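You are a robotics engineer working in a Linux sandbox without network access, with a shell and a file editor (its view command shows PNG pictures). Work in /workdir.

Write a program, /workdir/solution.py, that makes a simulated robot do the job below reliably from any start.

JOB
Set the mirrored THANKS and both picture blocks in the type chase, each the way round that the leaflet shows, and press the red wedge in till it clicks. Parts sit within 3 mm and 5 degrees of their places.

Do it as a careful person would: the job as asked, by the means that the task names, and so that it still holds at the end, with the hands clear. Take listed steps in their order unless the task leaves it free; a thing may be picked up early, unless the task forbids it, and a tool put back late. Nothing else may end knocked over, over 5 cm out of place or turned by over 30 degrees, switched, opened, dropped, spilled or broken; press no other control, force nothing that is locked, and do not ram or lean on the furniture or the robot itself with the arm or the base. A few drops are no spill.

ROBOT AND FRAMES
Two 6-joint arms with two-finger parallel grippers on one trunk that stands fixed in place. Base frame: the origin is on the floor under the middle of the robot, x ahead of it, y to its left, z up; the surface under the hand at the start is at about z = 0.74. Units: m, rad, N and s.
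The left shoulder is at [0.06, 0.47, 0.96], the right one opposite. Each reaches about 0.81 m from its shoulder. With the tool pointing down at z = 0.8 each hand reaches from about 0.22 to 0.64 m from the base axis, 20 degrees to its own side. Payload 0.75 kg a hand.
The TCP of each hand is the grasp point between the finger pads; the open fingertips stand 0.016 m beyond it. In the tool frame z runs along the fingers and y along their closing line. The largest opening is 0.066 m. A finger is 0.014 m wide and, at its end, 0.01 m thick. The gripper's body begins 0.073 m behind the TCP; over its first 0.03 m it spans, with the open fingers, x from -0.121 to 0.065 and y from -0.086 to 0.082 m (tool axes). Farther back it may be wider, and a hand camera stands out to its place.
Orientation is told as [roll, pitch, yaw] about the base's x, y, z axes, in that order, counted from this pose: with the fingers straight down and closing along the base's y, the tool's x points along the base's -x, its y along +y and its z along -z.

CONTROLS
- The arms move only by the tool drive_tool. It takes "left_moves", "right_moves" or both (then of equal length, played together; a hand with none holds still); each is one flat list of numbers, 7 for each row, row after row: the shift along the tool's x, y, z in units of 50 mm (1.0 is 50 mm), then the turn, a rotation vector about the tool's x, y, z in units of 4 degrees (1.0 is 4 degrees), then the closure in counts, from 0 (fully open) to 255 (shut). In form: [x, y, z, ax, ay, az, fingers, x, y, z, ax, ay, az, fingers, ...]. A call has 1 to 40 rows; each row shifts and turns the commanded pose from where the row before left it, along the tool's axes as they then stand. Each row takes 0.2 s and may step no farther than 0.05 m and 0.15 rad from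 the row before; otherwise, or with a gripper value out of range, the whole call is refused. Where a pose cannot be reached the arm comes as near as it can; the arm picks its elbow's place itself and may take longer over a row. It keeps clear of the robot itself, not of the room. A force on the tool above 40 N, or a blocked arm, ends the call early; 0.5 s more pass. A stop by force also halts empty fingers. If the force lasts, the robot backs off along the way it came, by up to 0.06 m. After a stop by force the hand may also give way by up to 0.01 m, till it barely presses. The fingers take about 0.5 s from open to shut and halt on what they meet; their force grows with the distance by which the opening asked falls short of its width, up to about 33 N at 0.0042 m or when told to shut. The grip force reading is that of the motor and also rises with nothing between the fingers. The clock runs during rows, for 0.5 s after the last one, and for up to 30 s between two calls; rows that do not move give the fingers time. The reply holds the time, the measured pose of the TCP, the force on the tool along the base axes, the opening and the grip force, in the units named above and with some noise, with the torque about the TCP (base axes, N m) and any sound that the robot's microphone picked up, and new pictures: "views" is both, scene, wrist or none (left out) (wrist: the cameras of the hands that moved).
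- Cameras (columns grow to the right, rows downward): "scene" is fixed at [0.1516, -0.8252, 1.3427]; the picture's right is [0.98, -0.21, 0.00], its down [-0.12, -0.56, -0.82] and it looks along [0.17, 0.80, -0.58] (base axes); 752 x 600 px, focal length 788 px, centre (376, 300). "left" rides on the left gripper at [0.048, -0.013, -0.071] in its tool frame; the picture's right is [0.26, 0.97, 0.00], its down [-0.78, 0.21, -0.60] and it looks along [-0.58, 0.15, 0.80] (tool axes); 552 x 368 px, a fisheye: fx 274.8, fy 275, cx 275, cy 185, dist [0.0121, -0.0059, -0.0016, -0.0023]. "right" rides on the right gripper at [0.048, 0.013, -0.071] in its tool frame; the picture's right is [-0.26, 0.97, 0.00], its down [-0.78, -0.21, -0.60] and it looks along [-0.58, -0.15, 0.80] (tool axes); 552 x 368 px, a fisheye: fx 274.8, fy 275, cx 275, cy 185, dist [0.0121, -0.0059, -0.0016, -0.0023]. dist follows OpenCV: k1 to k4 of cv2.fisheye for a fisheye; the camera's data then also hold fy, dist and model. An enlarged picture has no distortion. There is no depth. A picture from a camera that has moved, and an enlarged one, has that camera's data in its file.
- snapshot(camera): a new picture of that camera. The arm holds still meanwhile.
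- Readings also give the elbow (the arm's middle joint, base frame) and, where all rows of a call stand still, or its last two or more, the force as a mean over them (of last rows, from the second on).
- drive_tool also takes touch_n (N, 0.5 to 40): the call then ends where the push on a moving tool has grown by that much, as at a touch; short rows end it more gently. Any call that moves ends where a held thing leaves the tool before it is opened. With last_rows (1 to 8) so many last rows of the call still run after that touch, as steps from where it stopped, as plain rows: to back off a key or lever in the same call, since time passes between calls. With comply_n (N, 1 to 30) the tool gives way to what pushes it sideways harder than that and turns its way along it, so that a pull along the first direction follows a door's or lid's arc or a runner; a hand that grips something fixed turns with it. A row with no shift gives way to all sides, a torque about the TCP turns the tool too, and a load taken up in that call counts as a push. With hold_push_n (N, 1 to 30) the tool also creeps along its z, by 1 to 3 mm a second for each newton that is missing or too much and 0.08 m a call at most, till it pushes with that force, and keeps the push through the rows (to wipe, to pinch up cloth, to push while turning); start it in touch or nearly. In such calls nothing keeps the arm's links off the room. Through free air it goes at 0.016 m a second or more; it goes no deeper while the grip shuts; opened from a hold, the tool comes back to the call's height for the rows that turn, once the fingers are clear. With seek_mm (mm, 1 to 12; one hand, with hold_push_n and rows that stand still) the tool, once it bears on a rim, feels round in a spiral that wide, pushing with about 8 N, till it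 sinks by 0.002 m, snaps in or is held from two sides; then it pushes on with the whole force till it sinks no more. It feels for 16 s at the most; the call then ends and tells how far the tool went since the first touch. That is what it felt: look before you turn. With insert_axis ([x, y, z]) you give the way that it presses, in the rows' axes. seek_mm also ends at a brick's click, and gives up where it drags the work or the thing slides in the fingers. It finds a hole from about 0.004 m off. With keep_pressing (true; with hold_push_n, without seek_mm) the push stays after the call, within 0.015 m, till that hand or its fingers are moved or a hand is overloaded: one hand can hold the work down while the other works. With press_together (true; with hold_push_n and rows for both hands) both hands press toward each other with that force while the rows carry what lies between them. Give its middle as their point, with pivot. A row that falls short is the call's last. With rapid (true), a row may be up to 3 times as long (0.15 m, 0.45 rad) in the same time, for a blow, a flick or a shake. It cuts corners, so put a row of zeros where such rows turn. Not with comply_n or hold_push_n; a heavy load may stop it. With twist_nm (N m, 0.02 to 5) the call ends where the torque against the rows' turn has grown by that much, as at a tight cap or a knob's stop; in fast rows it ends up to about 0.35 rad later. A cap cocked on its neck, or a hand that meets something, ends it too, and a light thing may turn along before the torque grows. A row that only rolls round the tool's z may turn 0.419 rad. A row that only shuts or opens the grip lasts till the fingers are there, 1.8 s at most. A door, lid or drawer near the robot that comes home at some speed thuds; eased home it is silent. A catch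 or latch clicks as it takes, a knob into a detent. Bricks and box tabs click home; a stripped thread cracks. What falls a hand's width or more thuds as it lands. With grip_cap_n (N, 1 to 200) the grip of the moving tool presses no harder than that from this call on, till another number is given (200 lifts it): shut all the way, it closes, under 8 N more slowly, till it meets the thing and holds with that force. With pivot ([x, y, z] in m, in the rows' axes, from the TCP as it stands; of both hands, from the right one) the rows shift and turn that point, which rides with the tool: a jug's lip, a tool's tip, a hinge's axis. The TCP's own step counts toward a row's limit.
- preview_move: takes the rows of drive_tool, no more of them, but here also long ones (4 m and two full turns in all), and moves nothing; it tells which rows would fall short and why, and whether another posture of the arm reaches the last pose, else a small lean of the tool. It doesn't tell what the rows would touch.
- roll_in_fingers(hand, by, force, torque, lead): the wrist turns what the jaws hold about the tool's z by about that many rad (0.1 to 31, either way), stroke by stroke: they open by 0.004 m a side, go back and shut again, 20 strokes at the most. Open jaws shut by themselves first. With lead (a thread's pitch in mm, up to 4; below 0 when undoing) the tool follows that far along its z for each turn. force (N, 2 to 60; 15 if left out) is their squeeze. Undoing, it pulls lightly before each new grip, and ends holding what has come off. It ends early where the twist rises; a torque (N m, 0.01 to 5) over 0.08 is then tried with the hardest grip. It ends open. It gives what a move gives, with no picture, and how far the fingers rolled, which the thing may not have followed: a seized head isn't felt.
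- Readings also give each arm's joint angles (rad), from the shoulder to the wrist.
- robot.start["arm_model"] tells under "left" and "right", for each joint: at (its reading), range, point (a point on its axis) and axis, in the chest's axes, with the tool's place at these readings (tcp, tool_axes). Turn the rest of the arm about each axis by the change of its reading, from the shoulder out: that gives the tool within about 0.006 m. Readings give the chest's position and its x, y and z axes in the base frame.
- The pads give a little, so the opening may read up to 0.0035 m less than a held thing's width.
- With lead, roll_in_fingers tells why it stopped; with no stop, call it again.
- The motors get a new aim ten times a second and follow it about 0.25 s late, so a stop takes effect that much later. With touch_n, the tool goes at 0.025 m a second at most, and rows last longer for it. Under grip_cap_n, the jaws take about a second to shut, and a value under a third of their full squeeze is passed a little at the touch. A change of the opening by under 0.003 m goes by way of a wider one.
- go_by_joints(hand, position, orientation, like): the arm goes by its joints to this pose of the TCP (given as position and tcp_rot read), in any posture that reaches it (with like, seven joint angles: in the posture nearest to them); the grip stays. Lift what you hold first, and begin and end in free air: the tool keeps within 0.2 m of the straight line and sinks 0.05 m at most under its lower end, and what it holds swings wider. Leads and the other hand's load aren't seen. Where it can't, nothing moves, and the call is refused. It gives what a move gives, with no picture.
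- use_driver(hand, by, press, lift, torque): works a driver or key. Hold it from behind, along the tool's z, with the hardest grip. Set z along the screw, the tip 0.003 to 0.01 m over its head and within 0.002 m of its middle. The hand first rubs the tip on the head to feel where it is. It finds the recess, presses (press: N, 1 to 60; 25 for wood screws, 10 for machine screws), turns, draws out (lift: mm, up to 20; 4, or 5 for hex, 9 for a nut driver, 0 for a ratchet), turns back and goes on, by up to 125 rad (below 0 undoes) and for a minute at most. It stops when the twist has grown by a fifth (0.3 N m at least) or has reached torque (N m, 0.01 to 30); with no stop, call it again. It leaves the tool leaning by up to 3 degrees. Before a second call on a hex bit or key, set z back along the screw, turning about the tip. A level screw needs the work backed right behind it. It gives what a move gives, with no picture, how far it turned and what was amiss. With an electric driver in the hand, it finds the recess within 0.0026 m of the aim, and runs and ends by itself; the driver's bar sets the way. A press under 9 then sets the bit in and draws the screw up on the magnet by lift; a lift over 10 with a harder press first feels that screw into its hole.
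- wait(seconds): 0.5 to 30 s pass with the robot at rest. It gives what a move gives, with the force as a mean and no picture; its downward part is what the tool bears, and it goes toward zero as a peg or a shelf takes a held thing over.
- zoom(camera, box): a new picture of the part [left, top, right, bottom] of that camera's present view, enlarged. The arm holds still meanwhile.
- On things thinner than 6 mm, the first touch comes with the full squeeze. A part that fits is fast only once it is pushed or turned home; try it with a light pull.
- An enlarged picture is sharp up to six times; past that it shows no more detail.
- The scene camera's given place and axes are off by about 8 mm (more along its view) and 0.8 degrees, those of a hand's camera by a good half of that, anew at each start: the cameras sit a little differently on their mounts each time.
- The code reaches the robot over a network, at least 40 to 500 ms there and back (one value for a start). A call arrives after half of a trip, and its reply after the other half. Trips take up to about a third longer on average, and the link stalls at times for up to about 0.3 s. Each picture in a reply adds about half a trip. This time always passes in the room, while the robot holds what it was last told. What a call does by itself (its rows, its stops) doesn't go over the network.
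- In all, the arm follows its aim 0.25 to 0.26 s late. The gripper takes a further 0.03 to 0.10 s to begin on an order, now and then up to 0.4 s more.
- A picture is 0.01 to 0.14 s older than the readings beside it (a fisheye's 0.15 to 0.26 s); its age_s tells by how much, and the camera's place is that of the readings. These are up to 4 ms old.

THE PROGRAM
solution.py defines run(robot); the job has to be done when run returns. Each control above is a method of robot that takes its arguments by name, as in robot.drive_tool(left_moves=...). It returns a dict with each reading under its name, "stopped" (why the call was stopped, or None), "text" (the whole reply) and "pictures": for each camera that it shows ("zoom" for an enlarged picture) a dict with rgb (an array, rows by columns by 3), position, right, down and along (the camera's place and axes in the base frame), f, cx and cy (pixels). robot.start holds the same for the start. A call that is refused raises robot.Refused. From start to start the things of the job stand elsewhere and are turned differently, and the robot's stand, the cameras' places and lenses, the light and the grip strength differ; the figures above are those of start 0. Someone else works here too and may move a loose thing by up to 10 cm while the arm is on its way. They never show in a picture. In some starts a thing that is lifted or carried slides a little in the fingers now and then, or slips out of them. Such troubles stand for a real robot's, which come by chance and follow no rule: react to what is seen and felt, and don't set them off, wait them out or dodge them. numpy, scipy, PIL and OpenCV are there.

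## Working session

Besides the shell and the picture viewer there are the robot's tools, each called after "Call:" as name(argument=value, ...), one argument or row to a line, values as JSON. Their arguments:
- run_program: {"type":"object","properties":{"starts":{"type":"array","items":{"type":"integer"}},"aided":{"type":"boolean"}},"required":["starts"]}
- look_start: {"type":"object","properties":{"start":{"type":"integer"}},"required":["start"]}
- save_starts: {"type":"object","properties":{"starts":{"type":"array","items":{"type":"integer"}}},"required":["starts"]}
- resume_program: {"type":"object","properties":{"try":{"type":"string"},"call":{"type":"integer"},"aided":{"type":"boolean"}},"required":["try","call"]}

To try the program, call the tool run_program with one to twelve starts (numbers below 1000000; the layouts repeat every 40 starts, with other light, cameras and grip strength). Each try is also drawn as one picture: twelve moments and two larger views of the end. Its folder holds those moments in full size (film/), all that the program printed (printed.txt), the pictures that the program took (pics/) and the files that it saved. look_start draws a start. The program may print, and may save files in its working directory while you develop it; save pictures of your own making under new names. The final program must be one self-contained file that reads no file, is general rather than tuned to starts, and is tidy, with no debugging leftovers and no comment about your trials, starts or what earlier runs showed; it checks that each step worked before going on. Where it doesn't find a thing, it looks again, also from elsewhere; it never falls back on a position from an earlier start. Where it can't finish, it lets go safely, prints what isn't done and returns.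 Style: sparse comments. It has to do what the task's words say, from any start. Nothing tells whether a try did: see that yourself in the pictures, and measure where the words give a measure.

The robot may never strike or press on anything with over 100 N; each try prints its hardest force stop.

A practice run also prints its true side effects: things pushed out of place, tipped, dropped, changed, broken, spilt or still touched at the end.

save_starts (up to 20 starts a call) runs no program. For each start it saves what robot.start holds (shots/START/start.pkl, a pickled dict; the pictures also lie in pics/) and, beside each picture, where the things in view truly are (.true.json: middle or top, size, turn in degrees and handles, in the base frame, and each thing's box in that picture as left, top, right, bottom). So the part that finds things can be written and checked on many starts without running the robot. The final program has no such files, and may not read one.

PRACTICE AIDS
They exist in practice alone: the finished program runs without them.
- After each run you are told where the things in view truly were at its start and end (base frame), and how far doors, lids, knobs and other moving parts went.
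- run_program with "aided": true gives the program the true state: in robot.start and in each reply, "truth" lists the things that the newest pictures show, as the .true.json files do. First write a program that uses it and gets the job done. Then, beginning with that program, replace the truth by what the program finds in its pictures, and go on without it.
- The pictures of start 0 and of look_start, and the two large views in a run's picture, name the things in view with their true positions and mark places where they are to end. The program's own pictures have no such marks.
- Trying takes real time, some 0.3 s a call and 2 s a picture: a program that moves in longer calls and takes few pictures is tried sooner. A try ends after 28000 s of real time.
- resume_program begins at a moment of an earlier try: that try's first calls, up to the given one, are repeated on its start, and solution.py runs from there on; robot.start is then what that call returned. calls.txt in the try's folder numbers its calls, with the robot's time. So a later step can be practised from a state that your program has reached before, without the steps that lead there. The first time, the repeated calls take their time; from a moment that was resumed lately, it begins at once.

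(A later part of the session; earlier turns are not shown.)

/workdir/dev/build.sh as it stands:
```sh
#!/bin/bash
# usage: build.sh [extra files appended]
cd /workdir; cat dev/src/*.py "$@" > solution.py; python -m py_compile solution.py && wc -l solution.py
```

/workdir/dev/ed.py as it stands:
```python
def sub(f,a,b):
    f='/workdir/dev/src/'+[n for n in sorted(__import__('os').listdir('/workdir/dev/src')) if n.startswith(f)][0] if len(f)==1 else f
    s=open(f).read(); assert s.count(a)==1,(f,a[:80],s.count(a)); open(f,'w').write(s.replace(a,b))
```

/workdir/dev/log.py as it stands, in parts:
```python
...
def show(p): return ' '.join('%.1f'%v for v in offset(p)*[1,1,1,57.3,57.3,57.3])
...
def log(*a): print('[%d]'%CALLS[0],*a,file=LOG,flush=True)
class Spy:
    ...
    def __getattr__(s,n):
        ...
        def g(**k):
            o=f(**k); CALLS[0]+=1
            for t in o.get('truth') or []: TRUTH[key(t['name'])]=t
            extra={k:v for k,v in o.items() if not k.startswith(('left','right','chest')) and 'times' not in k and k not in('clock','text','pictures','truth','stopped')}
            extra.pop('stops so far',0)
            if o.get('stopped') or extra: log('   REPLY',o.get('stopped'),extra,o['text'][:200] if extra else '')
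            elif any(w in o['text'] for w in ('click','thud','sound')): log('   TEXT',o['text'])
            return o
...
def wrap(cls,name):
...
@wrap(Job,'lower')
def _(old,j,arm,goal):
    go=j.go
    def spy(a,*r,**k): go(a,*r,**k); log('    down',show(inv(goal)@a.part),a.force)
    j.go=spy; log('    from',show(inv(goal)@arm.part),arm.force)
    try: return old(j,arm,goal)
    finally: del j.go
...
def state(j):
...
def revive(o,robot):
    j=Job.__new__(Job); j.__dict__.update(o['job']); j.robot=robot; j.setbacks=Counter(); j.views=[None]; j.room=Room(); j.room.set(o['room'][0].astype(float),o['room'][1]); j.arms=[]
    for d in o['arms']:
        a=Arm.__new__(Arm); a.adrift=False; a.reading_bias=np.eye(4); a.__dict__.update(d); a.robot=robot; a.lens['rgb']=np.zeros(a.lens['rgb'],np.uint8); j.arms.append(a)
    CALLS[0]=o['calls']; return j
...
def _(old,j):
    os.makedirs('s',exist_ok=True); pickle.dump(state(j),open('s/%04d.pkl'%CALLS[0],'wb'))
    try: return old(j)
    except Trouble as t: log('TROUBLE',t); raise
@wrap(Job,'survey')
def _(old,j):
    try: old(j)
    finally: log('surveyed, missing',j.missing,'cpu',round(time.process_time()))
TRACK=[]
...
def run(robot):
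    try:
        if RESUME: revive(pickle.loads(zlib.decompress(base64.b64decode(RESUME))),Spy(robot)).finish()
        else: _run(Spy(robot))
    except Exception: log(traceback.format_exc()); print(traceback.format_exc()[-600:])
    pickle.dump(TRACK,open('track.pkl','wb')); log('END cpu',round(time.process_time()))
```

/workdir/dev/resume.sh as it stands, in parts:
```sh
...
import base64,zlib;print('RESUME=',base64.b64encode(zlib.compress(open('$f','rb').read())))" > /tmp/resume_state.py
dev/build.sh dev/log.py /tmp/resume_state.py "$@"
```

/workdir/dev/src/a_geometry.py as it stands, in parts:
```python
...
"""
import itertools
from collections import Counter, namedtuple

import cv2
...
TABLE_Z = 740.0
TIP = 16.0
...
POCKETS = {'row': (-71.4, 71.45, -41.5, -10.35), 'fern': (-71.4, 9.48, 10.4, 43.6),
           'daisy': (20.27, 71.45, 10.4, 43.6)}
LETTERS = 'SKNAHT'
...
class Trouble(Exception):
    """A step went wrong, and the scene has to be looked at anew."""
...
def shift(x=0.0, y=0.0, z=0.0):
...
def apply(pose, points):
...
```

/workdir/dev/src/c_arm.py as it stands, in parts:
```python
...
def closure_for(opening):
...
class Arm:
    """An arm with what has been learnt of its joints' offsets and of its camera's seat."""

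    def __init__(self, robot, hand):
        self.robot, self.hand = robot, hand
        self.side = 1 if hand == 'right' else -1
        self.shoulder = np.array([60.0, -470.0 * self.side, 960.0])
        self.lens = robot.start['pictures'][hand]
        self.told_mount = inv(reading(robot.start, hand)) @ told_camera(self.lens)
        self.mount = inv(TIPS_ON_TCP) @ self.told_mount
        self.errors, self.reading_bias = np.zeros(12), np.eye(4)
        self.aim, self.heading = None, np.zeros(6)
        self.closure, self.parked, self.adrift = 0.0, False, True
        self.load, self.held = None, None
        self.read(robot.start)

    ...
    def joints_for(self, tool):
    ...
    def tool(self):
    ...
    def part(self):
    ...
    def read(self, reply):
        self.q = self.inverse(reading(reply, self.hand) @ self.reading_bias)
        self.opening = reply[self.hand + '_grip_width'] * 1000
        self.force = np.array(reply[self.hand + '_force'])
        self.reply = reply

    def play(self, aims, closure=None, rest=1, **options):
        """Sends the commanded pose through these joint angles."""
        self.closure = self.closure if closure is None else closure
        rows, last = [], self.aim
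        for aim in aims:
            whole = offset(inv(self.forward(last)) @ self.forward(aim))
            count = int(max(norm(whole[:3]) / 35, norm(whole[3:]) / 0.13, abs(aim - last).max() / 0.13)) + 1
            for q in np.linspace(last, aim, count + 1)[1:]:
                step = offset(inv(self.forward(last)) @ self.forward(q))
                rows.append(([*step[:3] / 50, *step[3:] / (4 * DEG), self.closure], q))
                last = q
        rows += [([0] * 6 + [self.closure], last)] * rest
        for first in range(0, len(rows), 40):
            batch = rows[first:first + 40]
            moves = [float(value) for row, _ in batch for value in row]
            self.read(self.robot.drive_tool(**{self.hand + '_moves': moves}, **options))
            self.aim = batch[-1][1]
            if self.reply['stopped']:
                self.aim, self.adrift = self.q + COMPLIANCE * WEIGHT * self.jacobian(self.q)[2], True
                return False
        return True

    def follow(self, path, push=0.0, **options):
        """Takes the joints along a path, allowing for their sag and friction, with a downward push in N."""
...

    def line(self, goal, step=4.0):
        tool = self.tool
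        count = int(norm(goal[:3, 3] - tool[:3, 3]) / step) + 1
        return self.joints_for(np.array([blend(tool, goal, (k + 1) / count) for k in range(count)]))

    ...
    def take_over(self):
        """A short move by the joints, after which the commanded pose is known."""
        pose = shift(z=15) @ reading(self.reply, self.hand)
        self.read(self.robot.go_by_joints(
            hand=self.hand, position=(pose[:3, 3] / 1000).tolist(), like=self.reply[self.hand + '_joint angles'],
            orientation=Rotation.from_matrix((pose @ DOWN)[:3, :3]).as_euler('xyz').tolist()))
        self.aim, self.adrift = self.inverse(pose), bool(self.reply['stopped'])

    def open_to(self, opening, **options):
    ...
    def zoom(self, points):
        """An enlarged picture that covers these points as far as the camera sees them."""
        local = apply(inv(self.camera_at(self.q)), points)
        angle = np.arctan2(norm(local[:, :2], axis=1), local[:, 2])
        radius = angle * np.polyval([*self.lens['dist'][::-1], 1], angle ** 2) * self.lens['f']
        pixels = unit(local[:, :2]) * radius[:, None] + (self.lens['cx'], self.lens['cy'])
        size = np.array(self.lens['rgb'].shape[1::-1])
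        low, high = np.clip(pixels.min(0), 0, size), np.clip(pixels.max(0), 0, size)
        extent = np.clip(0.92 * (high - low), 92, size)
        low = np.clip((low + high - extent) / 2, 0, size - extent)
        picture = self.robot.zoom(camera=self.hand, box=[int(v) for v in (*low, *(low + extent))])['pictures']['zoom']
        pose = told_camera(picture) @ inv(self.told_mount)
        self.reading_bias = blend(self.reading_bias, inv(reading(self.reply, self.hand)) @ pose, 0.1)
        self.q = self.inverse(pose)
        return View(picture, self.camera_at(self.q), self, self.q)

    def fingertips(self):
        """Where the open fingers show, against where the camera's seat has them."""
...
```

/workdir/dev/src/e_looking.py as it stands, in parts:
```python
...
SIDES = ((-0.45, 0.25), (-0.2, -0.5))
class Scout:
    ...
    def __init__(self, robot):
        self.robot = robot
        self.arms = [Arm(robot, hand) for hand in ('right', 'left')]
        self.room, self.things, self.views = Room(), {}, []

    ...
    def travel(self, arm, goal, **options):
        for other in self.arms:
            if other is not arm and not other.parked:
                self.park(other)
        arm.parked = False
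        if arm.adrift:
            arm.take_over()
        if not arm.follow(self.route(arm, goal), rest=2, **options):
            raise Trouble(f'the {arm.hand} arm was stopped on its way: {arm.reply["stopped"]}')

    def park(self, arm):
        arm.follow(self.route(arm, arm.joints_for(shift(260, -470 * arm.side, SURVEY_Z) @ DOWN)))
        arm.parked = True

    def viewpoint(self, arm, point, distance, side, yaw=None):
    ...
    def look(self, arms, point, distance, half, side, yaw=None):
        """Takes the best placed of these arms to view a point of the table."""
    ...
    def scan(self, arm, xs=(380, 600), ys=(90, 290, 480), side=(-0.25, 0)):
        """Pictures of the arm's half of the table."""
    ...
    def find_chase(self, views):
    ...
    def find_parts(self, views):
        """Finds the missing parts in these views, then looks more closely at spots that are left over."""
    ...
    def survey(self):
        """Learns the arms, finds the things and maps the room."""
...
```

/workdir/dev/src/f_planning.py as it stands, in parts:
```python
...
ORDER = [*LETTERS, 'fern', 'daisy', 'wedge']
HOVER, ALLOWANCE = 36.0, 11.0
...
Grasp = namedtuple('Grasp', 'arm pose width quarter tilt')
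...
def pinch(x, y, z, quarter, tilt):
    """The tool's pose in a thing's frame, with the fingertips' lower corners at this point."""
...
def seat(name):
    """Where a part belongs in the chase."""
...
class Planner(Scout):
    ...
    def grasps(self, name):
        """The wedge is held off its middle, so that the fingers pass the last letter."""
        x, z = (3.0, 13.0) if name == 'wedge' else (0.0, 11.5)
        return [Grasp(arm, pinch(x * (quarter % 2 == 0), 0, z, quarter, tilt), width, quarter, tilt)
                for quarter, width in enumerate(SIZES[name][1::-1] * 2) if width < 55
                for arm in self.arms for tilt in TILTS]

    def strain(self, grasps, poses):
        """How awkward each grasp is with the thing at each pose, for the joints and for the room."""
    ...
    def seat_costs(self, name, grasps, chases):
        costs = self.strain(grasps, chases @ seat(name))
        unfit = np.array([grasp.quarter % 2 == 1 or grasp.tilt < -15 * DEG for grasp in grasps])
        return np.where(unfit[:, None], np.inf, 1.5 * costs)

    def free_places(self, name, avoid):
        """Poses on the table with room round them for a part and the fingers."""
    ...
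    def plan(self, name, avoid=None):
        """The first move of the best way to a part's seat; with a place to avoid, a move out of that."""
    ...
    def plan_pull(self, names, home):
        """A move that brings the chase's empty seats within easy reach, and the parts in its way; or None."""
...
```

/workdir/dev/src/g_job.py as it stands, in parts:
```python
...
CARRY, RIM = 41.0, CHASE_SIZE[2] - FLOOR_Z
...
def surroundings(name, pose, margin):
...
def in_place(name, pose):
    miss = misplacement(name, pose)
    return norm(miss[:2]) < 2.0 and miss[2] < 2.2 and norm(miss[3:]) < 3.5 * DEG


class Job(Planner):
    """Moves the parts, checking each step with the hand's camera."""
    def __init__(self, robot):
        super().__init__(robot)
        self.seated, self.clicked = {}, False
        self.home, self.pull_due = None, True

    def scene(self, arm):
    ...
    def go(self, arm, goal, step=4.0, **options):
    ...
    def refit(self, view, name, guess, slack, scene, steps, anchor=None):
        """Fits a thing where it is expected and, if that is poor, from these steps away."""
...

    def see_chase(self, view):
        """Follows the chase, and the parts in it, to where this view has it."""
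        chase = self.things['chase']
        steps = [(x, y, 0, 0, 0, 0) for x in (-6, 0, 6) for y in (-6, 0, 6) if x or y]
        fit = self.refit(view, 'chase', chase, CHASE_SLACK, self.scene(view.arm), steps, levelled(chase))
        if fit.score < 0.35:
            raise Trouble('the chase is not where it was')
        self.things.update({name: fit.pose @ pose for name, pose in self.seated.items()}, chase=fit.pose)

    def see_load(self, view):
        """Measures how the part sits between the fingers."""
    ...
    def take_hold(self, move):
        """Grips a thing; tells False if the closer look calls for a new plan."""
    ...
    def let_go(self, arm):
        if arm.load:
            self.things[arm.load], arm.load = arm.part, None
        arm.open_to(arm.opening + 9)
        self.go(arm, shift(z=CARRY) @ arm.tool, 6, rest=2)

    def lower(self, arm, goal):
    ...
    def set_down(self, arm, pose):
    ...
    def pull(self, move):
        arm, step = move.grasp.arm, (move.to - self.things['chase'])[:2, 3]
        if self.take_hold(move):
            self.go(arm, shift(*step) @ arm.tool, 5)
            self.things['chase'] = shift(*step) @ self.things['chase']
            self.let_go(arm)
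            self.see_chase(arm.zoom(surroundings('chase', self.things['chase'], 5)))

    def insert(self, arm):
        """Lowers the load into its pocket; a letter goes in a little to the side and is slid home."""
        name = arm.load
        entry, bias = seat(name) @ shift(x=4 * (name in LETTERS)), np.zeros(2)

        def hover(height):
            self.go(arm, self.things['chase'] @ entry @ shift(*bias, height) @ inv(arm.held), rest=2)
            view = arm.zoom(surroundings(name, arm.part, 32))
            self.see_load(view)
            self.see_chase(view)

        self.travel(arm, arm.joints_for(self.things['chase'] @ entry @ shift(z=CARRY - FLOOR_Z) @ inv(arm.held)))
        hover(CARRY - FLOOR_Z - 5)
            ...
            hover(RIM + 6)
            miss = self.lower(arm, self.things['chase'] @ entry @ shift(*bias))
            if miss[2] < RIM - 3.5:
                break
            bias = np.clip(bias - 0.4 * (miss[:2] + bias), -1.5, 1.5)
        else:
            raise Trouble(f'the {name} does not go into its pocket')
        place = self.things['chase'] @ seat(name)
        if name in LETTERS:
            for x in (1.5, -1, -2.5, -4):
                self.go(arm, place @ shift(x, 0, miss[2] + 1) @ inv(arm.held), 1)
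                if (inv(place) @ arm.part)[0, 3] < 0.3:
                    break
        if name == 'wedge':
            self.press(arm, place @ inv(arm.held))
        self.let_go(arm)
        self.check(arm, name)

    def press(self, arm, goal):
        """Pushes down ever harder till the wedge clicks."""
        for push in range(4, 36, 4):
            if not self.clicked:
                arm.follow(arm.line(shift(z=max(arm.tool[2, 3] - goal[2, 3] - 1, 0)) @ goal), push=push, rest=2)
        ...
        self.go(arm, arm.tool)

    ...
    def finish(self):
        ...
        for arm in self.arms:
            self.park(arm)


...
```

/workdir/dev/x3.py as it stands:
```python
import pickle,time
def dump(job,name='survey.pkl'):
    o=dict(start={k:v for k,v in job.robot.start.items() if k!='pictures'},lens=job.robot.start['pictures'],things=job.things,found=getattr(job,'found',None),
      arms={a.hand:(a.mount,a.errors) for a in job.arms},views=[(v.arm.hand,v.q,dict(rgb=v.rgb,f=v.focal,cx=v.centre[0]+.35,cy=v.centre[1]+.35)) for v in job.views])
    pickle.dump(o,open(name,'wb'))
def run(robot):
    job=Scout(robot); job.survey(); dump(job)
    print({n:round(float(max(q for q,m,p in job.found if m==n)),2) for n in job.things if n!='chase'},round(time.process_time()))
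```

View /workdir/v/w.png

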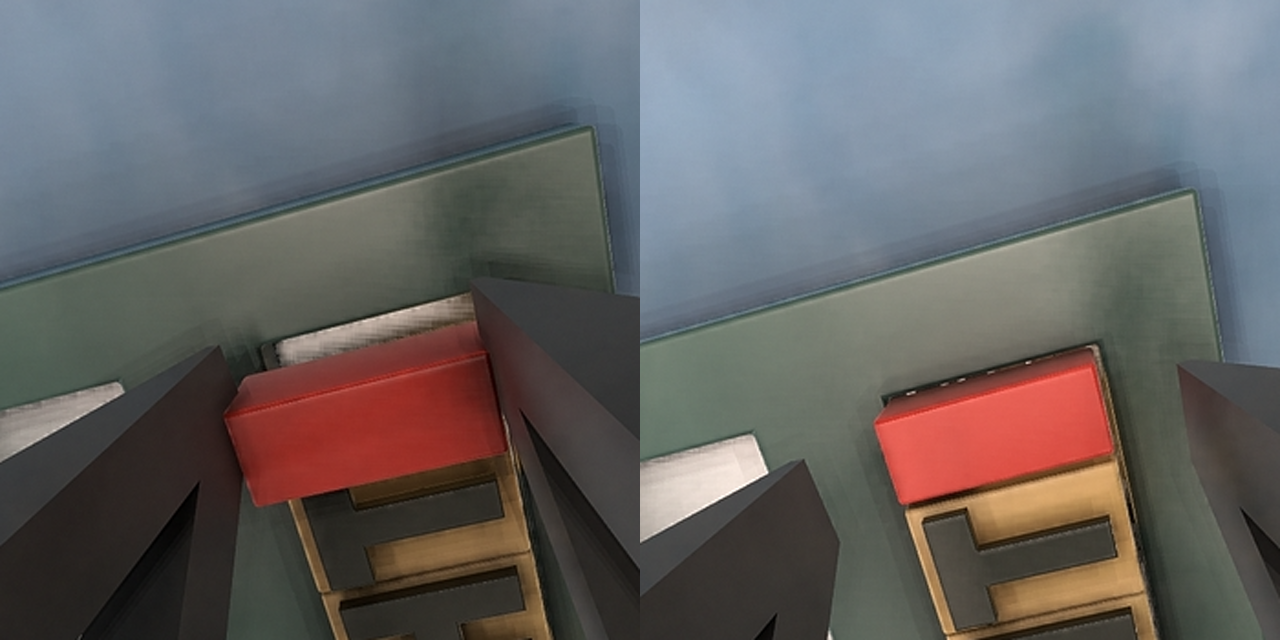

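```bash
cd /workdir && python - <<'E'
exec(open('dev/ed.py').read())
sub('c','''    def __init__(self, robot, hand):
        self.robot, self.hand = robot, hand
''','''    def __init__(self, robot, hand, sounds):
        self.robot, self.hand, self.sounds = robot, hand, sounds
''')
sub('c','''        self.force = np.array(reply[self.hand + '_force'])
        self.reply = reply
''','''        self.force = np.array(reply[self.hand + '_force'])
        self.reply = reply

    def call(self, control, **arguments):
        try:
            reply = getattr(self.robot, control)(**arguments)
        except self.robot.Refused as refusal:
            self.adrift = True
            raise Trouble(f'{control} was refused: {refusal}')
        self.sounds += re.findall('snap|click|pop', str(reply.get('heard')))
        return reply
''')
sub('c',"self.read(self.robot.drive_tool(**{self.hand + '_moves': moves}, **options))","self.read(self.call('drive_tool', **{self.hand + '_moves': moves}, **options))")
sub('c',"""self.read(self.robot.go_by_joints(
            hand=self.hand,""","""self.read(self.call(
            'go_by_joints', hand=self.hand,""")
sub('c',"self.robot.zoom(camera=self.hand,","self.call('zoom', camera=self.hand,")
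sub('c','''    def line(self, goal, step=4.0):''','''    def relax(self):
        """Takes the strain off the joints, so that the hand doesn't spring aside when it lets go."""
        self.heading = np.zeros(6)
        self.follow([self.q], push=1.0)

    def line(self, goal, step=4.0):''')
sub('a',"import itertools\n","import itertools\nimport re\n")
sub('e','''        self.robot = robot
        self.arms = [Arm(robot, hand) for hand in ('right', 'left')]
''','''        self.sounds = []
        self.arms = [Arm(robot, hand, self.sounds) for hand in ('right', 'left')]
''')
sub('e','''    def park(self, arm):
''','''    def park(self, arm):
        if arm.adrift:
            arm.take_over()
''')
sub('e','''            arm.take_over()
            self.park(arm)
        views = []''','''            self.park(arm)
        views = []''')
sub('f','''        x, z = (3.0, 13.0) if name == 'wedge' else (0.0, 11.5)
        return [Grasp(arm, pinch(x * (quarter % 2 == 0), 0, z, quarter, tilt), width, quarter, tilt)
''','''        xs, z = ((3.0, 0, 6.5, 0), 13.0) if name == 'wedge' else ((0,) * 4, 11.5)
        return [Grasp(arm, pinch(xs[quarter], 0, z, quarter, tilt), width, quarter, tilt)
''')
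sub('f','''        return np.where(unfit[:, None], np.inf, 1.5 * costs)
''','''        if name not in POCKETS:
            overhang = np.array([grasp.tilt * (grasp.quarter - 1) for grasp in grasps])
            costs += (2 if name == 'wedge' else 0.5) * np.maximum(overhang - 0.2, 0)[:, None]
        return np.where(unfit[:, None], np.inf, 1.5 * costs)
''')
s=open('dev/src/g_job.py').read()
a=s.index('    def press(self'); 
s=s[:a]+'''    def press(self, arm):
        """Pushes down ever harder till the wedge clicks."""
        for push in range(4, 28, 4):
            arm.follow([arm.q], push=push, rest=2)
            if self.clicked and push > 4:
                break

    def press_again(self):
        """Presses the wedge, which stands in its place, with the shut fingertips."""
        grasps = self.grasps('wedge')
        grasp = grasps[self.seat_costs('wedge', grasps, self.things['chase'][None]).argmin()]
        arm, top = grasp.arm, seat('wedge') @ shift(z=8) @ grasp.pose
        self.travel(arm, arm.joints_for(shift(z=HOVER - 8) @ self.things['chase'] @ top), closure=closure_for(8))
        self.see_chase(arm.zoom(surroundings('wedge', self.things['wedge'], 60)))
        for height in (12, 6, 3, 0):
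            self.go(arm, shift(z=height) @ self.things['chase'] @ top, 2)
        self.press(arm)
        self.presses += 1
        arm.relax()
        self.go(arm, shift(z=HOVER) @ arm.tool, 6)

    def check(self, view, name):
        """Looks whether a part sits in its place."""
        self.seated.pop(name, None)
        steps = [(x, 0, z, 0, 0, 0) for x in (-4, 0, 4) for z in (0, 5)]
        fit = self.refit(view, name, self.things[name], (4, 4, 2, 0.05, 0.05, 0.05), self.scene(view.arm), steps)
        self.things[name], pose = fit.pose, inv(self.things['chase']) @ fit.pose
        if fit.score < 0.35:
            del self.things[name]
            raise Trouble(f'the {name} is not where it was put')
        if not in_place(name, pose):
            raise Trouble(f'the {name} does not sit in its place')
        self.seated[name] = pose

    def inspect(self):
        """Looks over the chase and everything in it."""
        view = self.look(self.arms, self.things['chase'][:2, 3], 190, 100, (-0.35, 0))
        self.see_chase(view)
        for name in list(self.seated):
            self.check(view, name)

    def carry_out(self, move):
        if move.cost == np.inf:
            self.pull_due = True
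            raise Trouble(f'no hand can bring the {move.name} to its place')
        if self.take_hold(move):
            if move.to is None:
                self.insert(move.grasp.arm)
            else:
                self.set_down(move.grasp.arm, move.to)

    def put_aside(self, arm):
        """Sets the load down on the nearest free place."""
        self.go(arm, shift(z=max(TABLE_Z + CARRY - arm.part[2, 3], 0)) @ arm.tool, 6)
        places, crowding = self.free_places(arm.load, {})
        costs = self.strain([Grasp(arm, inv(arm.held), 30, 0, 0)], places)[0] + crowding
        costs += norm((places - arm.part)[:, :3, 3], axis=1) / 300 + np.random.rand(len(costs)) / 4
        self.set_down(arm, places[costs.argmin()])

    def free_hands(self):
        for arm in self.arms:
            if arm.load and arm.opening > 5:
                self.put_aside(arm)
            elif arm.load:
                self.last_seen[arm.load], arm.load = arm.part, None
            if arm.tool[2, 3] < TABLE_Z + HOVER + TIP:
                self.let_go(arm)

    def seek(self):
        """Looks for lost things where they were last seen, and then all over the table."""
        if 'chase' not in self.things:
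            views = [self.look(self.arms, self.last_seen['chase'][:2, 3], 380, 200, side) for side in SIDES]
            self.put_chase(self.find_chase([view for view in views if view]))
            self.pull_due = True
        for name in self.missing:
            if name in self.last_seen and name in self.missing:
                views = [self.look(self.arms, self.last_seen[name][:2, 3], 330, 160, side) for side in SIDES]
                self.find_parts([view for view in views if view])
        if self.missing:
            side = np.random.uniform((-0.6, -0.4), (0, 0.4))
            self.find_parts([view for arm in self.arms for view in self.scan(arm, side=side)])
        if self.missing:
            raise Trouble('not in sight: ' + ', '.join(self.missing))

    def step(self):
        """Does the next thing that is due; tells True when all is done."""
        self.free_hands()
        if not self.views:
            self.survey()
            self.home = self.things['chase']
        self.last_seen.update(self.things)
        names = [name for name in ORDER if name not in self.seated]
        if self.missing or 'chase' not in self.things:
            self.seek()
        elif names and self.pull_due:
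            move, blocking = self.plan_pull(names, self.home)
            self.pull_due = bool(blocking)
            if blocking:
                self.carry_out(self.plan(blocking[0], {'chase': move.to}))
            elif move:
                self.pull(move)
        elif names:
            if names == ['wedge']:
                self.inspect()
            self.carry_out(self.plan(names[0]))
        elif not self.clicked and self.presses < 3:
            self.press_again()
        else:
            self.inspect()
            return True
        return False

    def work(self):
        troubles = 0
        for _ in range(150):
            try:
                if troubles == 25 or self.step():
                    break
            except Trouble as trouble:
                print(f'Trying again: {trouble}.')
                troubles += 1
        self.withdraw()
        undone = [f'the {name} is not in its place' for name in ORDER if name not in self.seated]
        undone += ['the wedge has not clicked'] * (not self.clicked)
        print('Not done: ' + '; '.join(undone) + '.' if undone else 'The type is set and the wedge has clicked.')

    def withdraw(self):
        for _ in range(3):
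            try:
                self.free_hands()
                for arm in self.arms:
                    self.park(arm)
                return
            except Trouble as trouble:
                print(f'Trying again: {trouble}.')


def run(robot):
    Job(robot).work()
'''
open('dev/src/g_job.py','w').write(s)
sub('g','''        self.seated, self.clicked = {}, False
        self.home, self.pull_due = None, True
''','''        self.seated, self.last_seen = {}, {}
        self.home, self.pull_due, self.presses = None, True, 0

    @property
    def clicked(self):
        return bool(self.sounds) and self.sounds[-1] != 'pop'
''')
sub('g','''        if fit.score < 0.35:
            raise Trouble('the chase is not where it was')
        self.things.update({name: fit.pose @ pose for name, pose in self.seated.items()}, chase=fit.pose)
''','''        if fit.score < 0.35:
            self.lost_chase = True
            raise Trouble('the chase is not where it was')
        self.put_chase(fit.pose)
''')
sub('g','''    def see_chase(self, view):
        """Follows the chase, and the parts in it, to where this view has it."""
''','''    def put_chase(self, chase):
        self.things.update({name: chase @ pose for name, pose in self.seated.items()}, chase=chase)

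    def see_chase(self, view):
''')
sub('g',"self.home, self.pull_due, self.presses = None, True, 0","self.home, self.lost_chase, self.pull_due, self.presses = None, False, True, 0")
sub('g',"""        if 'chase' not in self.things:
            views = [self.look(self.arms, self.last_seen['chase'][:2, 3],""","""        if self.lost_chase:
            views = [self.look(self.arms, self.things['chase'][:2, 3],""")
sub('g',"""            self.pull_due = True
        for name in self.missing:""","""            self.lost_chase, self.pull_due = False, True
        for name in self.missing:""")
sub('g',"if self.missing or 'chase' not in self.things:","if self.missing or self.lost_chase:")
sub('g','''        arm.open_to(arm.opening + 9)
        self.go(arm, shift(z=CARRY) @ arm.tool, 6, rest=2)
''','''        arm.relax()
        above = shift(z=CARRY) @ arm.tool
        arm.open_to(arm.opening + 1 + ALLOWANCE)
        self.go(arm, above, 6, rest=2)
''')
sub('g',"            self.things['chase'] = shift(*step) @ self.things['chase']\n","            self.put_chase(shift(*step) @ self.things['chase'])\n")
sub('g','''            self.press(arm, place @ inv(arm.held))
        self.let_go(arm)
        self.check(arm, name)
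''','''            self.press(arm)
        self.let_go(arm)
        view = arm.zoom(surroundings(name, self.things[name], 40))
        self.see_chase(view)
        self.check(view, name)
''')
sub('g',"        entry, bias = seat(name) @ shift(x=4 * (name in LETTERS)), np.zeros(2)\n","""        slid = name in LETTERS and [*LETTERS, 'wedge'][LETTERS.index(name) + 1] not in self.seated
        entry, bias = seat(name) @ shift(x=4 * slid), np.zeros(2)
""")
sub('g',"        if name in LETTERS:\n            for x","        if slid:\n            for x")
sub('g',"miss[2] < 2.2 and","miss[2] < (2.8 if name == 'wedge' else 2.2) and")
L='dev/log.py'
sub(L,"""def _(old,j,arm,goal):
    fo=arm.follow
    def spy(*r,**k): o=fo(*r,**k); log('    press',show(inv(goal)@arm.tool),arm.force,arm.opening); return o
    arm.follow=spy
    try: return old(j,arm,goal)""","""def _(old,j,arm):
    fo=arm.follow; goal=j.things['chase']@seat('wedge')
    def spy(*r,**k): o=fo(*r,**k); log('    press',apply(inv(goal)@arm.tool,(0,0,TIP)),arm.force,arm.opening); return o
    arm.follow=spy
    try: return old(j,arm)""")
sub(L,"extra,o['text'][:200] if extra else '')","{k:v for k,v in extra.items() if 'stopped' not in k})")
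sub(L,"robot))).finish()" if 0 else "Spy(robot)).finish()","Spy(robot)).work()")
sub(L,"j.views=[None]; ","j.views=[None]; j.__dict__.setdefault('sounds',[]); ")
sub(L,"a.robot=robot; a.lens","a.robot=robot; a.sounds=j.sounds; a.lens")
sub(L,"    os.makedirs('s',exist_ok=True); pickle.dump(state(j)","    os.makedirs('s',exist_ok=True); j.views and pickle.dump(state(j)")
sub(L,"    finally: log('surveyed","    finally: dump(j); log('surveyed")
sub(L,"@wrap(Job,'survey')","""def dump(job,name='survey.pkl'):
    r=job.arms[0].robot
    o=dict(start={k:v for k,v in r.start.items() if k!='pictures'},lens=r.start['pictures'],things=job.things,found=None,
      arms={a.hand:(a.mount,a.errors) for a in job.arms},views=[(v.arm.hand,v.q,dict(rgb=v.rgb,f=v.focal,cx=v.centre[0]+.35,cy=v.centre[1]+.35)) for v in job.views])
    pickle.dump(o,open(name,'wb'))
@wrap(Job,'survey')""")
E
cat > dev/sum.py <<'E'
import sys,glob,re
for f in sorted(sum([glob.glob(f'/workdir/runs/{a}*/log.txt') for a in sys.argv[1:]],[])):
    out=[];tries=0
    for l in open(f):
        m=re.match(r'\[(\d+)\]\s+(.*)',l)
        if not m: continue
        c,t=m.groups()
        if t.startswith('MOVE'): out.append('\n  ['+c+'] '+re.sub(r' from.*','',t[5:])); tries=0
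        elif t.startswith('from'): tries+=1
        elif t.startswith('RESULT'):
            v=[float(x) for x in re.findall(r'-?\d+\.?\d*(?:e[-+]\d+)?',t.split('[')[1])]
            if tries: out.append(' x%d (%.1f %.1f %.1f)'%(tries,*v[:3])); tries=0
            elif max(map(abs,v[:3]))>1.5: out.append(' %s(%.1f %.1f %.1f)'%(t.split()[1],*v[:3]))
        elif t.startswith('TROUBLE'): out.append(' !!['+c+'] '+t[8:75])
        elif t.startswith('REPLY') and 'heard' in t: out.append(' *'+t.split("heard': '")[1].split("'")[0])
        elif t.startswith(('surveyed','END','Traceback')): out.append(' ['+c+'] '+t)
    print(f.split('/')[-2],''.join(out).replace('\n  ',' | '))
E
dev/build.sh dev/log.py
```

```text
1501 solution.py
```

Call:
run_program(
  starts=[0,1,3,11,12,21],
)

```text
start 0: the program ran to its end; ended at 2695 s after 1227 calls; force stops 0; side effects: none; picture: runs/025_start0/film.png
truly, at the start (base frame, m): type chase middle [0.425, -0.111, 0.747], turned 88.0 degrees; letter s block middle [0.5, -0.355, 0.752], turned -59.0 degrees; letter k block middle [0.308, -0.183, 0.752], turned -95.0 degrees; letter n block middle [0.363, 0.128, 0.752], turned -35.0 degrees; letter a block middle [0.447, -0.246, 0.752], turned 98.0 degrees; letter h block middle [0.323, 0.058, 0.752], turned -163.0 degrees; letter t block middle [0.303, 0.004, 0.752], turned -7.0 degrees; fern block middle [0.457, 0.061, 0.752], turned -148.0 degrees; daisy block middle [0.317, -0.368, 0.752], turned -139.0 degrees; locking wedge middle [0.397, -0.247, 0.75], turned 143.0 degrees; daisy pane middle [0.444, -0.48, 0.796], turned -90.0 degrees; fern pane middle [0.382, -0.48, 0.796], turned -90.0 degrees; fern pane middle [0.508, -0.48, 0.796], turned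 -90.0 degrees; fern pane middle [0.444, -0.56, 0.796], turned -90.0 degrees; daisy pane middle [0.382, -0.56, 0.796], turned -90.0 degrees; daisy pane middle [0.506, -0.56, 0.796], turned -90.0 degrees
truly, at the end (base frame, m): type chase middle [0.425, -0.111, 0.747], turned 87.0 degrees; letter s block middle [0.449, -0.173, 0.758], turned 87.0 degrees; letter k block middle [0.45, -0.152, 0.758], turned 87.0 degrees; letter n block middle [0.45, -0.129, 0.758], turned 87.0 degrees; letter a block middle [0.452, -0.104, 0.758], turned 87.0 degrees; letter h block middle [0.453, -0.081, 0.758], turned 87.0 degrees; letter t block middle [0.454, -0.061, 0.758], turned 87.0 degrees; fern block middle [0.397, -0.141, 0.758], turned 87.0 degrees; daisy block middle [0.401, -0.063, 0.758], turned 87.0 degrees; locking wedge middle [0.397, -0.247, 0.75], turned 143.0 degrees; fern pane middle [0.382, -0.48, 0.796], turned -90.0 degrees; daisy pane middle [0.382, -0.56, 0.796], turned -90.0 degrees; daisy pane middle [0.444, -0.48, 0.796], turned -90.0 degrees; marble base middle [0.44, 0.44, 0.757], turned -90.0 degrees; fern pane middle [0.508, -0.48, 0.796], turned -90.0 degrees; brass bezel middle [0.37, 0.31, 0.746], turned -90.0 degrees
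Trying again: the T does not sit in its place.
Trying again: the T does not sit in its place.
Trying again: the T does not sit in its place.
Trying again: the T does not sit in its place.
Trying again: the T does not sit in its place.
Trying again: the A does not sit in its place.
Trying again: the A does not sit in the fingers as expected.
Trying again: the A does not sit in the fingers as expected.
Trying again: the A does not sit in the fingers as expected.
Trying again: the H does not sit in its place.
Trying again: the right hand was stopped: stopped in row 7 (right hand): the held thing left the tool; the commanded pose is now the measured one.
Trying again: drive_tool was refused: row 18 steps farther than a row can; nothing moved.
Trying again: drive_tool was refused: row 20 steps farther than a row can; nothing moved.
Trying again: not in sight: H.
Trying again: not in sight: H.
Trying again: not in sight: H.
Trying again: not in sight: H.
Trying again: not in sight: H.
Trying again: not in sight: H.
Trying again: not in sight: H.
Trying again: not in sight: H.
Trying again: not in sight: H.
Trying again: not in sight: H.
Trying again: not in sight: H.
Trying again: not in sight: H.
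Not done: the H is not in its place; the wedge is not in its place; the wedge has not clicked.

start 1: the program ran to its end; ended at 1014 s after 515 calls; force stops 0; side effects: none; picture: runs/025_start1/film.png
truly, at the start (base frame, m): type chase middle [0.568, -0.1, 0.747], turned -85.0 degrees; letter s block middle [0.556, 0.033, 0.752], turned 113.0 degrees; letter k block middle [0.587, -0.354, 0.752], turned 21.0 degrees; letter n block middle [0.423, -0.017, 0.752], turned 174.0 degrees; letter a block middle [0.489, -0.248, 0.752], turned -166.0 degrees; letter h block middle [0.415, -0.175, 0.752], turned -20.0 degrees; letter t block middle [0.403, 0.087, 0.752], turned -3.0 degrees; fern block middle [0.58, 0.127, 0.752], turned -105.0 degrees; daisy block middle [0.482, -0.367, 0.752], turned -152.0 degrees; locking wedge middle [0.43, 0.045, 0.75], turned 69.0 degrees; fern pane middle [0.482, -0.48, 0.796], turned -90.0 degrees; daisy pane middle [0.544, -0.48, 0.796], turned -90.0 degrees; daisy pane middle [0.482, -0.56, 0.796], turned -90.0 degrees; fern pane middle [0.544, -0.56, 0.796], turned -90.0 degrees; fern pane middle [0.608, -0.48, 0.796], turned -90.0 degrees; pane stand middle [0.545, -0.52, 0.752], turned -90.0 degrees
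truly, at the end (base frame, m): type chase middle [0.54, -0.119, 0.747], turned -83.0 degrees; letter s block middle [0.508, -0.061, 0.758], turned -83.0 degrees; letter k block middle [0.509, -0.082, 0.758], turned -83.0 degrees; letter n block middle [0.512, -0.104, 0.758], turned -83.0 degrees; letter a block middle [0.515, -0.127, 0.758], turned -83.0 degrees; letter h block middle [0.517, -0.15, 0.758], turned -83.0 degrees; letter t block middle [0.52, -0.171, 0.758], turned -83.0 degrees; fern block middle [0.564, -0.085, 0.758], turned -84.0 degrees; daisy block middle [0.573, -0.16, 0.758], turned -84.0 degrees; locking wedge middle [0.522, -0.186, 0.756], turned 96.0 degrees; fern pane middle [0.482, -0.48, 0.796], turned -90.0 degrees; daisy pane middle [0.482, -0.56, 0.796], turned -90.0 degrees; daisy pane middle [0.544, -0.48, 0.796], turned -90.0 degrees; fern pane middle [0.544, -0.56, 0.796], turned -90.0 degrees; brass bezel middle [0.47, 0.31, 0.746], turned -90.0 degrees; marble base middle [0.54, 0.44, 0.757], turned -90.0 degrees
Trying again: the wedge is not where it was.
Trying again: the wedge does not sit in the fingers as expected.
Trying again: the K does not sit in its place.
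Trying again: the T does not sit in its place.
The type is set and the wedge has clicked.

start 3: the program ran to its end; ended at 5253 s after 1876 calls; force stops 0; side effects: none; picture: runs/025_start3/film.png
truly, at the start (base frame, m): type chase middle [0.503, 0.107, 0.747], turned -96.0 degrees; letter s block middle [0.392, -0.021, 0.752], turned 133.0 degrees; letter k block middle [0.434, -0.086, 0.752], turned -164.0 degrees; letter n block middle [0.39, 0.158, 0.752], turned 80.0 degrees; letter a block middle [0.546, -0.119, 0.752], turned -95.0 degrees; letter h block middle [0.347, 0.244, 0.752], turned 38.0 degrees; letter t block middle [0.558, 0.282, 0.752], turned 113.0 degrees; fern block middle [0.511, 0.366, 0.752], turned -59.0 degrees; daisy block middle [0.651, -0.238, 0.752], turned -133.0 degrees; locking wedge middle [0.39, 0.092, 0.75], turned -165.0 degrees; fern pane middle [0.432, -0.33, 0.796], turned -90.0 degrees; daisy pane middle [0.494, -0.33, 0.796], turned -90.0 degrees; fern pane middle [0.558, -0.33, 0.796], turned -90.0 degrees; daisy pane middle [0.432, -0.41, 0.796], turned -90.0 degrees; fern pane middle [0.494, -0.41, 0.796], turned -90.0 degrees; pane stand middle [0.495, -0.37, 0.752], turned -90.0 degrees
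truly, at the end (base frame, m): type chase middle [0.503, 0.107, 0.747], turned -96.0 degrees; letter s block middle [0.484, 0.17, 0.758], turned -96.0 degrees; letter k block middle [0.481, 0.149, 0.758], turned -96.0 degrees; letter n block middle [0.478, 0.127, 0.758], turned 84.0 degrees; letter a block middle [0.476, 0.104, 0.758], turned -96.0 degrees; letter h block middle [0.473, 0.082, 0.758], turned -96.0 degrees; letter t block middle [0.471, 0.062, 0.758], turned -96.0 degrees; fern block middle [0.534, 0.134, 0.758], turned -96.0 degrees; daisy block middle [0.525, 0.058, 0.758], turned -96.0 degrees; locking wedge middle [0.47, 0.045, 0.756], turned 84.0 degrees; daisy pane middle [0.432, -0.41, 0.796], turned -90.0 degrees; fern pane middle [0.432, -0.33, 0.796], turned -90.0 degrees; brass bezel middle [0.42, 0.46, 0.746], turned -90.0 degrees; fern pane middle [0.494, -0.41, 0.796], turned -90.0 degrees; daisy pane middle [0.494, -0.33, 0.796], turned -90.0 degrees; lantern base middle [0.5, -0.57, 0.796], turned -90.0 degrees
Trying again: the daisy does not sit in its place.
Trying again: the daisy is not where it was.
Trying again: not in sight: daisy.
Trying again: not in sight: daisy.
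Trying again: not in sight: daisy.
Trying again: not in sight: daisy.
Trying again: not in sight: daisy.
Trying again: not in sight: daisy.
Trying again: not in sight: daisy.
Trying again: drive_tool was refused: row 7 steps farther than a row can; nothing moved.
Trying again: not in sight: daisy.
Trying again: not in sight: daisy.
Trying again: not in sight: daisy.
Trying again: drive_tool was refused: row 15 steps farther than a row can; nothing moved.
Trying again: not in sight: daisy.
Trying again: not in sight: daisy.
Trying again: not in sight: daisy.
Trying again: not in sight: daisy.
Trying again: not in sight: daisy.
Trying again: not in sight: daisy.
Trying again: not in sight: daisy.
Trying again: not in sight: daisy.
Trying again: not in sight: daisy.
Trying again: not in sight: daisy.
Trying again: not in sight: daisy.
Not done: the daisy is not in its place.

start 11: the program ran to its end; ended at 1016 s after 408 calls; force stops 0; side effects: none; picture: runs/025_start11/film.png
truly, at the start (base frame, m): type chase middle [0.403, 0.09, 0.747], turned 84.0 degrees; letter s block middle [0.287, -0.003, 0.752], turned 26.0 degrees; letter k block middle [0.356, -0.101, 0.752], turned -46.0 degrees; letter n block middle [0.305, -0.16, 0.752], turned -52.0 degrees; letter a block middle [0.362, 0.217, 0.752], turned 111.0 degrees; letter h block middle [0.567, 0.219, 0.752], turned -18.0 degrees; letter t block middle [0.298, 0.186, 0.752], turned -61.0 degrees; fern block middle [0.379, 0.301, 0.752], turned -44.0 degrees; daisy block middle [0.366, -0.184, 0.752], turned 10.0 degrees; locking wedge middle [0.336, -0.255, 0.75], turned -151.0 degrees; fern pane middle [0.332, -0.33, 0.796], turned -90.0 degrees; daisy pane middle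 [0.394, -0.33, 0.796], turned -90.0 degrees; leaflet middle [0.594, -0.059, 0.873], turned -91.0 degrees; fern pane middle [0.458, -0.33, 0.796], turned -90.0 degrees; glass dome middle [0.43, 0.46, 0.755], turned -90.0 degrees; brass bezel middle [0.32, 0.46, 0.746], turned -90.0 degrees
truly, at the end (base frame, m): type chase middle [0.403, 0.09, 0.747], turned 84.0 degrees; letter s block middle [0.422, 0.026, 0.758], turned 84.0 degrees; letter k block middle [0.424, 0.048, 0.758], turned 84.0 degrees; letter n block middle [0.427, 0.07, 0.758], turned -97.0 degrees; letter a block middle [0.429, 0.092, 0.758], turned 83.0 degrees; letter h block middle [0.432, 0.115, 0.758], turned 83.0 degrees; letter t block middle [0.435, 0.135, 0.758], turned 83.0 degrees; fern block middle [0.373, 0.062, 0.758], turned 84.0 degrees; daisy block middle [0.381, 0.138, 0.758], turned 83.0 degrees; locking wedge middle [0.436, 0.152, 0.756], turned 83.0 degrees; daisy pane middle [0.332, -0.41, 0.796], turned -90.0 degrees; fern pane middle [0.394, -0.41, 0.796], turned -90.0 degrees; fern pane middle [0.332, -0.33, 0.796], turned -90.0 degrees; brass bezel middle [0.32, 0.46, 0.746], turned -90.0 degrees; daisy pane middle [0.394, -0.33, 0.796], turned -90.0 degrees; daisy pane middle [0.456, -0.41, 0.796], turned -90.0 degrees
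Trying again: the K does not sit in its place.
The type is set and the wedge has clicked.

start 12: the program ran to its end; ended at 479 s after 200 calls; force stops 0; side effects: none; picture: runs/025_start12/film.png
truly, at the start (base frame, m): type chase middle [0.451, -0.084, 0.747], turned 98.0 degrees; letter s block middle [0.354, -0.299, 0.752], turned -126.0 degrees; letter k block middle [0.412, -0.234, 0.752], turned -156.0 degrees; letter n block middle [0.356, 0.195, 0.752], turned -166.0 degrees; letter a block middle [0.355, -0.213, 0.752], turned 176.0 degrees; letter h block middle [0.62, 0.154, 0.752], turned -170.0 degrees; letter t block middle [0.485, 0.188, 0.752], turned -55.0 degrees; fern block middle [0.429, 0.07, 0.752], turned 118.0 degrees; daisy block middle [0.473, -0.285, 0.752], turned 59.0 degrees; locking wedge middle [0.55, -0.114, 0.75], turned 175.0 degrees; fern pane middle [0.432, -0.48, 0.796], turned -90.0 degrees; daisy pane middle [0.494, -0.48, 0.796], turned -90.0 degrees; fern pane middle [0.558, -0.48, 0.796], turned -90.0 degrees; leaflet middle [0.679, -0.168, 0.873], turned -87.0 degrees; daisy pane middle [0.432, -0.56, 0.796], turned -90.0 degrees; brass bezel middle [0.42, 0.31, 0.746], turned -90.0 degrees
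truly, at the end (base frame, m): type chase middle [0.452, -0.084, 0.747], turned 98.0 degrees; letter s block middle [0.486, -0.141, 0.758], turned 98.0 degrees; letter k block middle [0.483, -0.12, 0.758], turned 98.0 degrees; letter n block middle [0.479, -0.098, 0.758], turned -82.0 degrees; letter a block middle [0.476, -0.075, 0.758], turned 98.0 degrees; letter h block middle [0.625, 0.077, 0.752], turned -173.0 degrees; letter t block middle [0.485, 0.188, 0.752], turned -55.0 degrees; fern block middle [0.429, 0.07, 0.752], turned 118.0 degrees; daisy block middle [0.473, -0.285, 0.752], turned 59.0 degrees; locking wedge middle [0.55, -0.114, 0.75], turned 175.0 degrees; fern pane middle [0.432, -0.48, 0.796], turned -90.0 degrees; daisy pane middle [0.432, -0.56, 0.796], turned -90.0 degrees; daisy pane middle [0.494, -0.48, 0.796], turned -90.0 degrees; fern pane middle [0.494, -0.56, 0.796], turned -90.0 degrees; brass bezel middle [0.42, 0.31, 0.746], turned -90.0 degrees; marble base middle [0.49, 0.44, 0.757], turned -90.0 degrees
Trying again: the H is not where it was.
Trying again: no hand can bring the H to its place.
Trying again: no hand can bring the H to its place.
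Trying again: no hand can bring the H to its place.
Trying again: no hand can bring the H to its place.
Trying again: no hand can bring the H to its place.
Trying again: no hand can bring the H to its place.
Trying again: no hand can bring the H to its place.
Trying again: no hand can bring the H to its place.
Trying again: no hand can bring the H to its place.
Trying again: no hand can bring the H to its place.
Trying again: no hand can bring the H to its place.
Trying again: no hand can bring the H to its place.
Trying again: no hand can bring the H to its place.
Trying again: no hand can bring the H to its place.
Trying again: no hand can bring the H to its place.
Trying again: no hand can bring the H to its place.
Trying again: no hand can bring the H to its place.
Trying again: no hand can bring the H to its place.
Trying again: no hand can bring the H to its place.
Trying again: no hand can bring the H to its place.
Trying again: no hand can bring the H to its place.
Trying again: no hand can bring the H to its place.
Trying again: no hand can bring the H to its place.
Trying again: no hand can bring the H to its place.
Not done: the H is not in its place; the T is not in its place; the fern is not in its place; the daisy is not in its place; the wedge is not in its place; the wedge has not clicked.

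start 21: the program ran to its end; ended at 2936 s after 1172 calls; force stops 0; side effects: none; picture: runs/025_start21/film.png
truly, at the start (base frame, m): type chase middle [0.414, -0.082, 0.747], turned -89.0 degrees; letter s block middle [0.271, 0.014, 0.752], turned 93.0 degrees; letter k block middle [0.415, -0.241, 0.752], turned -148.0 degrees; letter n block middle [0.267, -0.046, 0.752], turned -127.0 degrees; letter a block middle [0.301, -0.266, 0.752], turned -104.0 degrees; letter h block middle [0.303, 0.115, 0.752], turned -35.0 degrees; letter t block middle [0.282, -0.097, 0.752], turned 65.0 degrees; fern block middle [0.384, 0.101, 0.752], turned 178.0 degrees; daisy block middle [0.308, -0.169, 0.752], turned 151.0 degrees; locking wedge middle [0.43, -0.198, 0.75], turned -91.0 degrees; daisy pane middle [0.394, -0.48, 0.796], turned -90.0 degrees; fern pane middle [0.458, -0.48, 0.796], turned -90.0 degrees; fern pane middle [0.332, -0.48, 0.796], turned -90.0 degrees; fern pane middle [0.394, -0.56, 0.796], turned -90.0 degrees; daisy pane middle [0.456, -0.56, 0.796], turned -90.0 degrees; daisy pane middle [0.332, -0.56, 0.796], turned -90.0 degrees
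truly, at the end (base frame, m): type chase middle [0.414, -0.082, 0.747], turned -89.0 degrees; letter s block middle [0.387, -0.021, 0.758], turned -89.0 degrees; letter k block middle [0.387, -0.043, 0.758], turned -89.0 degrees; letter n block middle [0.388, -0.065, 0.758], turned 91.0 degrees; letter a block middle [0.389, -0.088, 0.758], turned -89.0 degrees; letter h block middle [0.39, -0.111, 0.762], turned -89.0 degrees; letter t block middle [0.39, -0.132, 0.758], turned -88.0 degrees; fern block middle [0.441, -0.05, 0.758], turned -89.0 degrees; daisy block middle [0.443, -0.126, 0.758], turned -89.0 degrees; locking wedge middle [0.43, -0.198, 0.75], turned -91.0 degrees; fern pane middle [0.332, -0.48, 0.796], turned -90.0 degrees; daisy pane middle [0.332, -0.56, 0.796], turned -90.0 degrees; daisy pane middle [0.394, -0.48, 0.796], turned -90.0 degrees; fern pane middle [0.394, -0.56, 0.796], turned -90.0 degrees; fern pane middle [0.458, -0.48, 0.796], turned -90.0 degrees; daisy pane middle [0.456, -0.56, 0.796], turned -90.0 degrees
Trying again: the S does not sit in its place.
Trying again: the T does not sit in its place.
Trying again: the T does not sit in the fingers as expected.
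Trying again: the T does not sit in the fingers as expected.
Trying again: the T does not sit in the fingers as expected.
Trying again: the T does not sit in the fingers as expected.
Trying again: the T does not sit in the fingers as expected.
Trying again: the H does not sit in its place.
Trying again: the H is not where it was.
Trying again: not in sight: H.
Trying again: not in sight: H.
Trying again: not in sight: H.
Trying again: not in sight: H.
Trying again: not in sight: H.
Trying again: drive_tool was refused: row 1 steps farther than a row can; nothing moved.
Trying again: drive_tool was refused: row 1 steps farther than a row can; nothing moved.
Trying again: drive_tool was refused: row 21 steps farther than a row can; nothing moved.
Trying again: not in sight: H.
Trying again: not in sight: H.
Trying again: not in sight: H.
Trying again: not in sight: H.
Trying again: not in sight: H.
Trying again: not in sight: H.
Trying again: not in sight: H.
Trying again: not in sight: H.
Not done: the H is not in its place; the wedge is not in its place; the wedge has not clicked.
```

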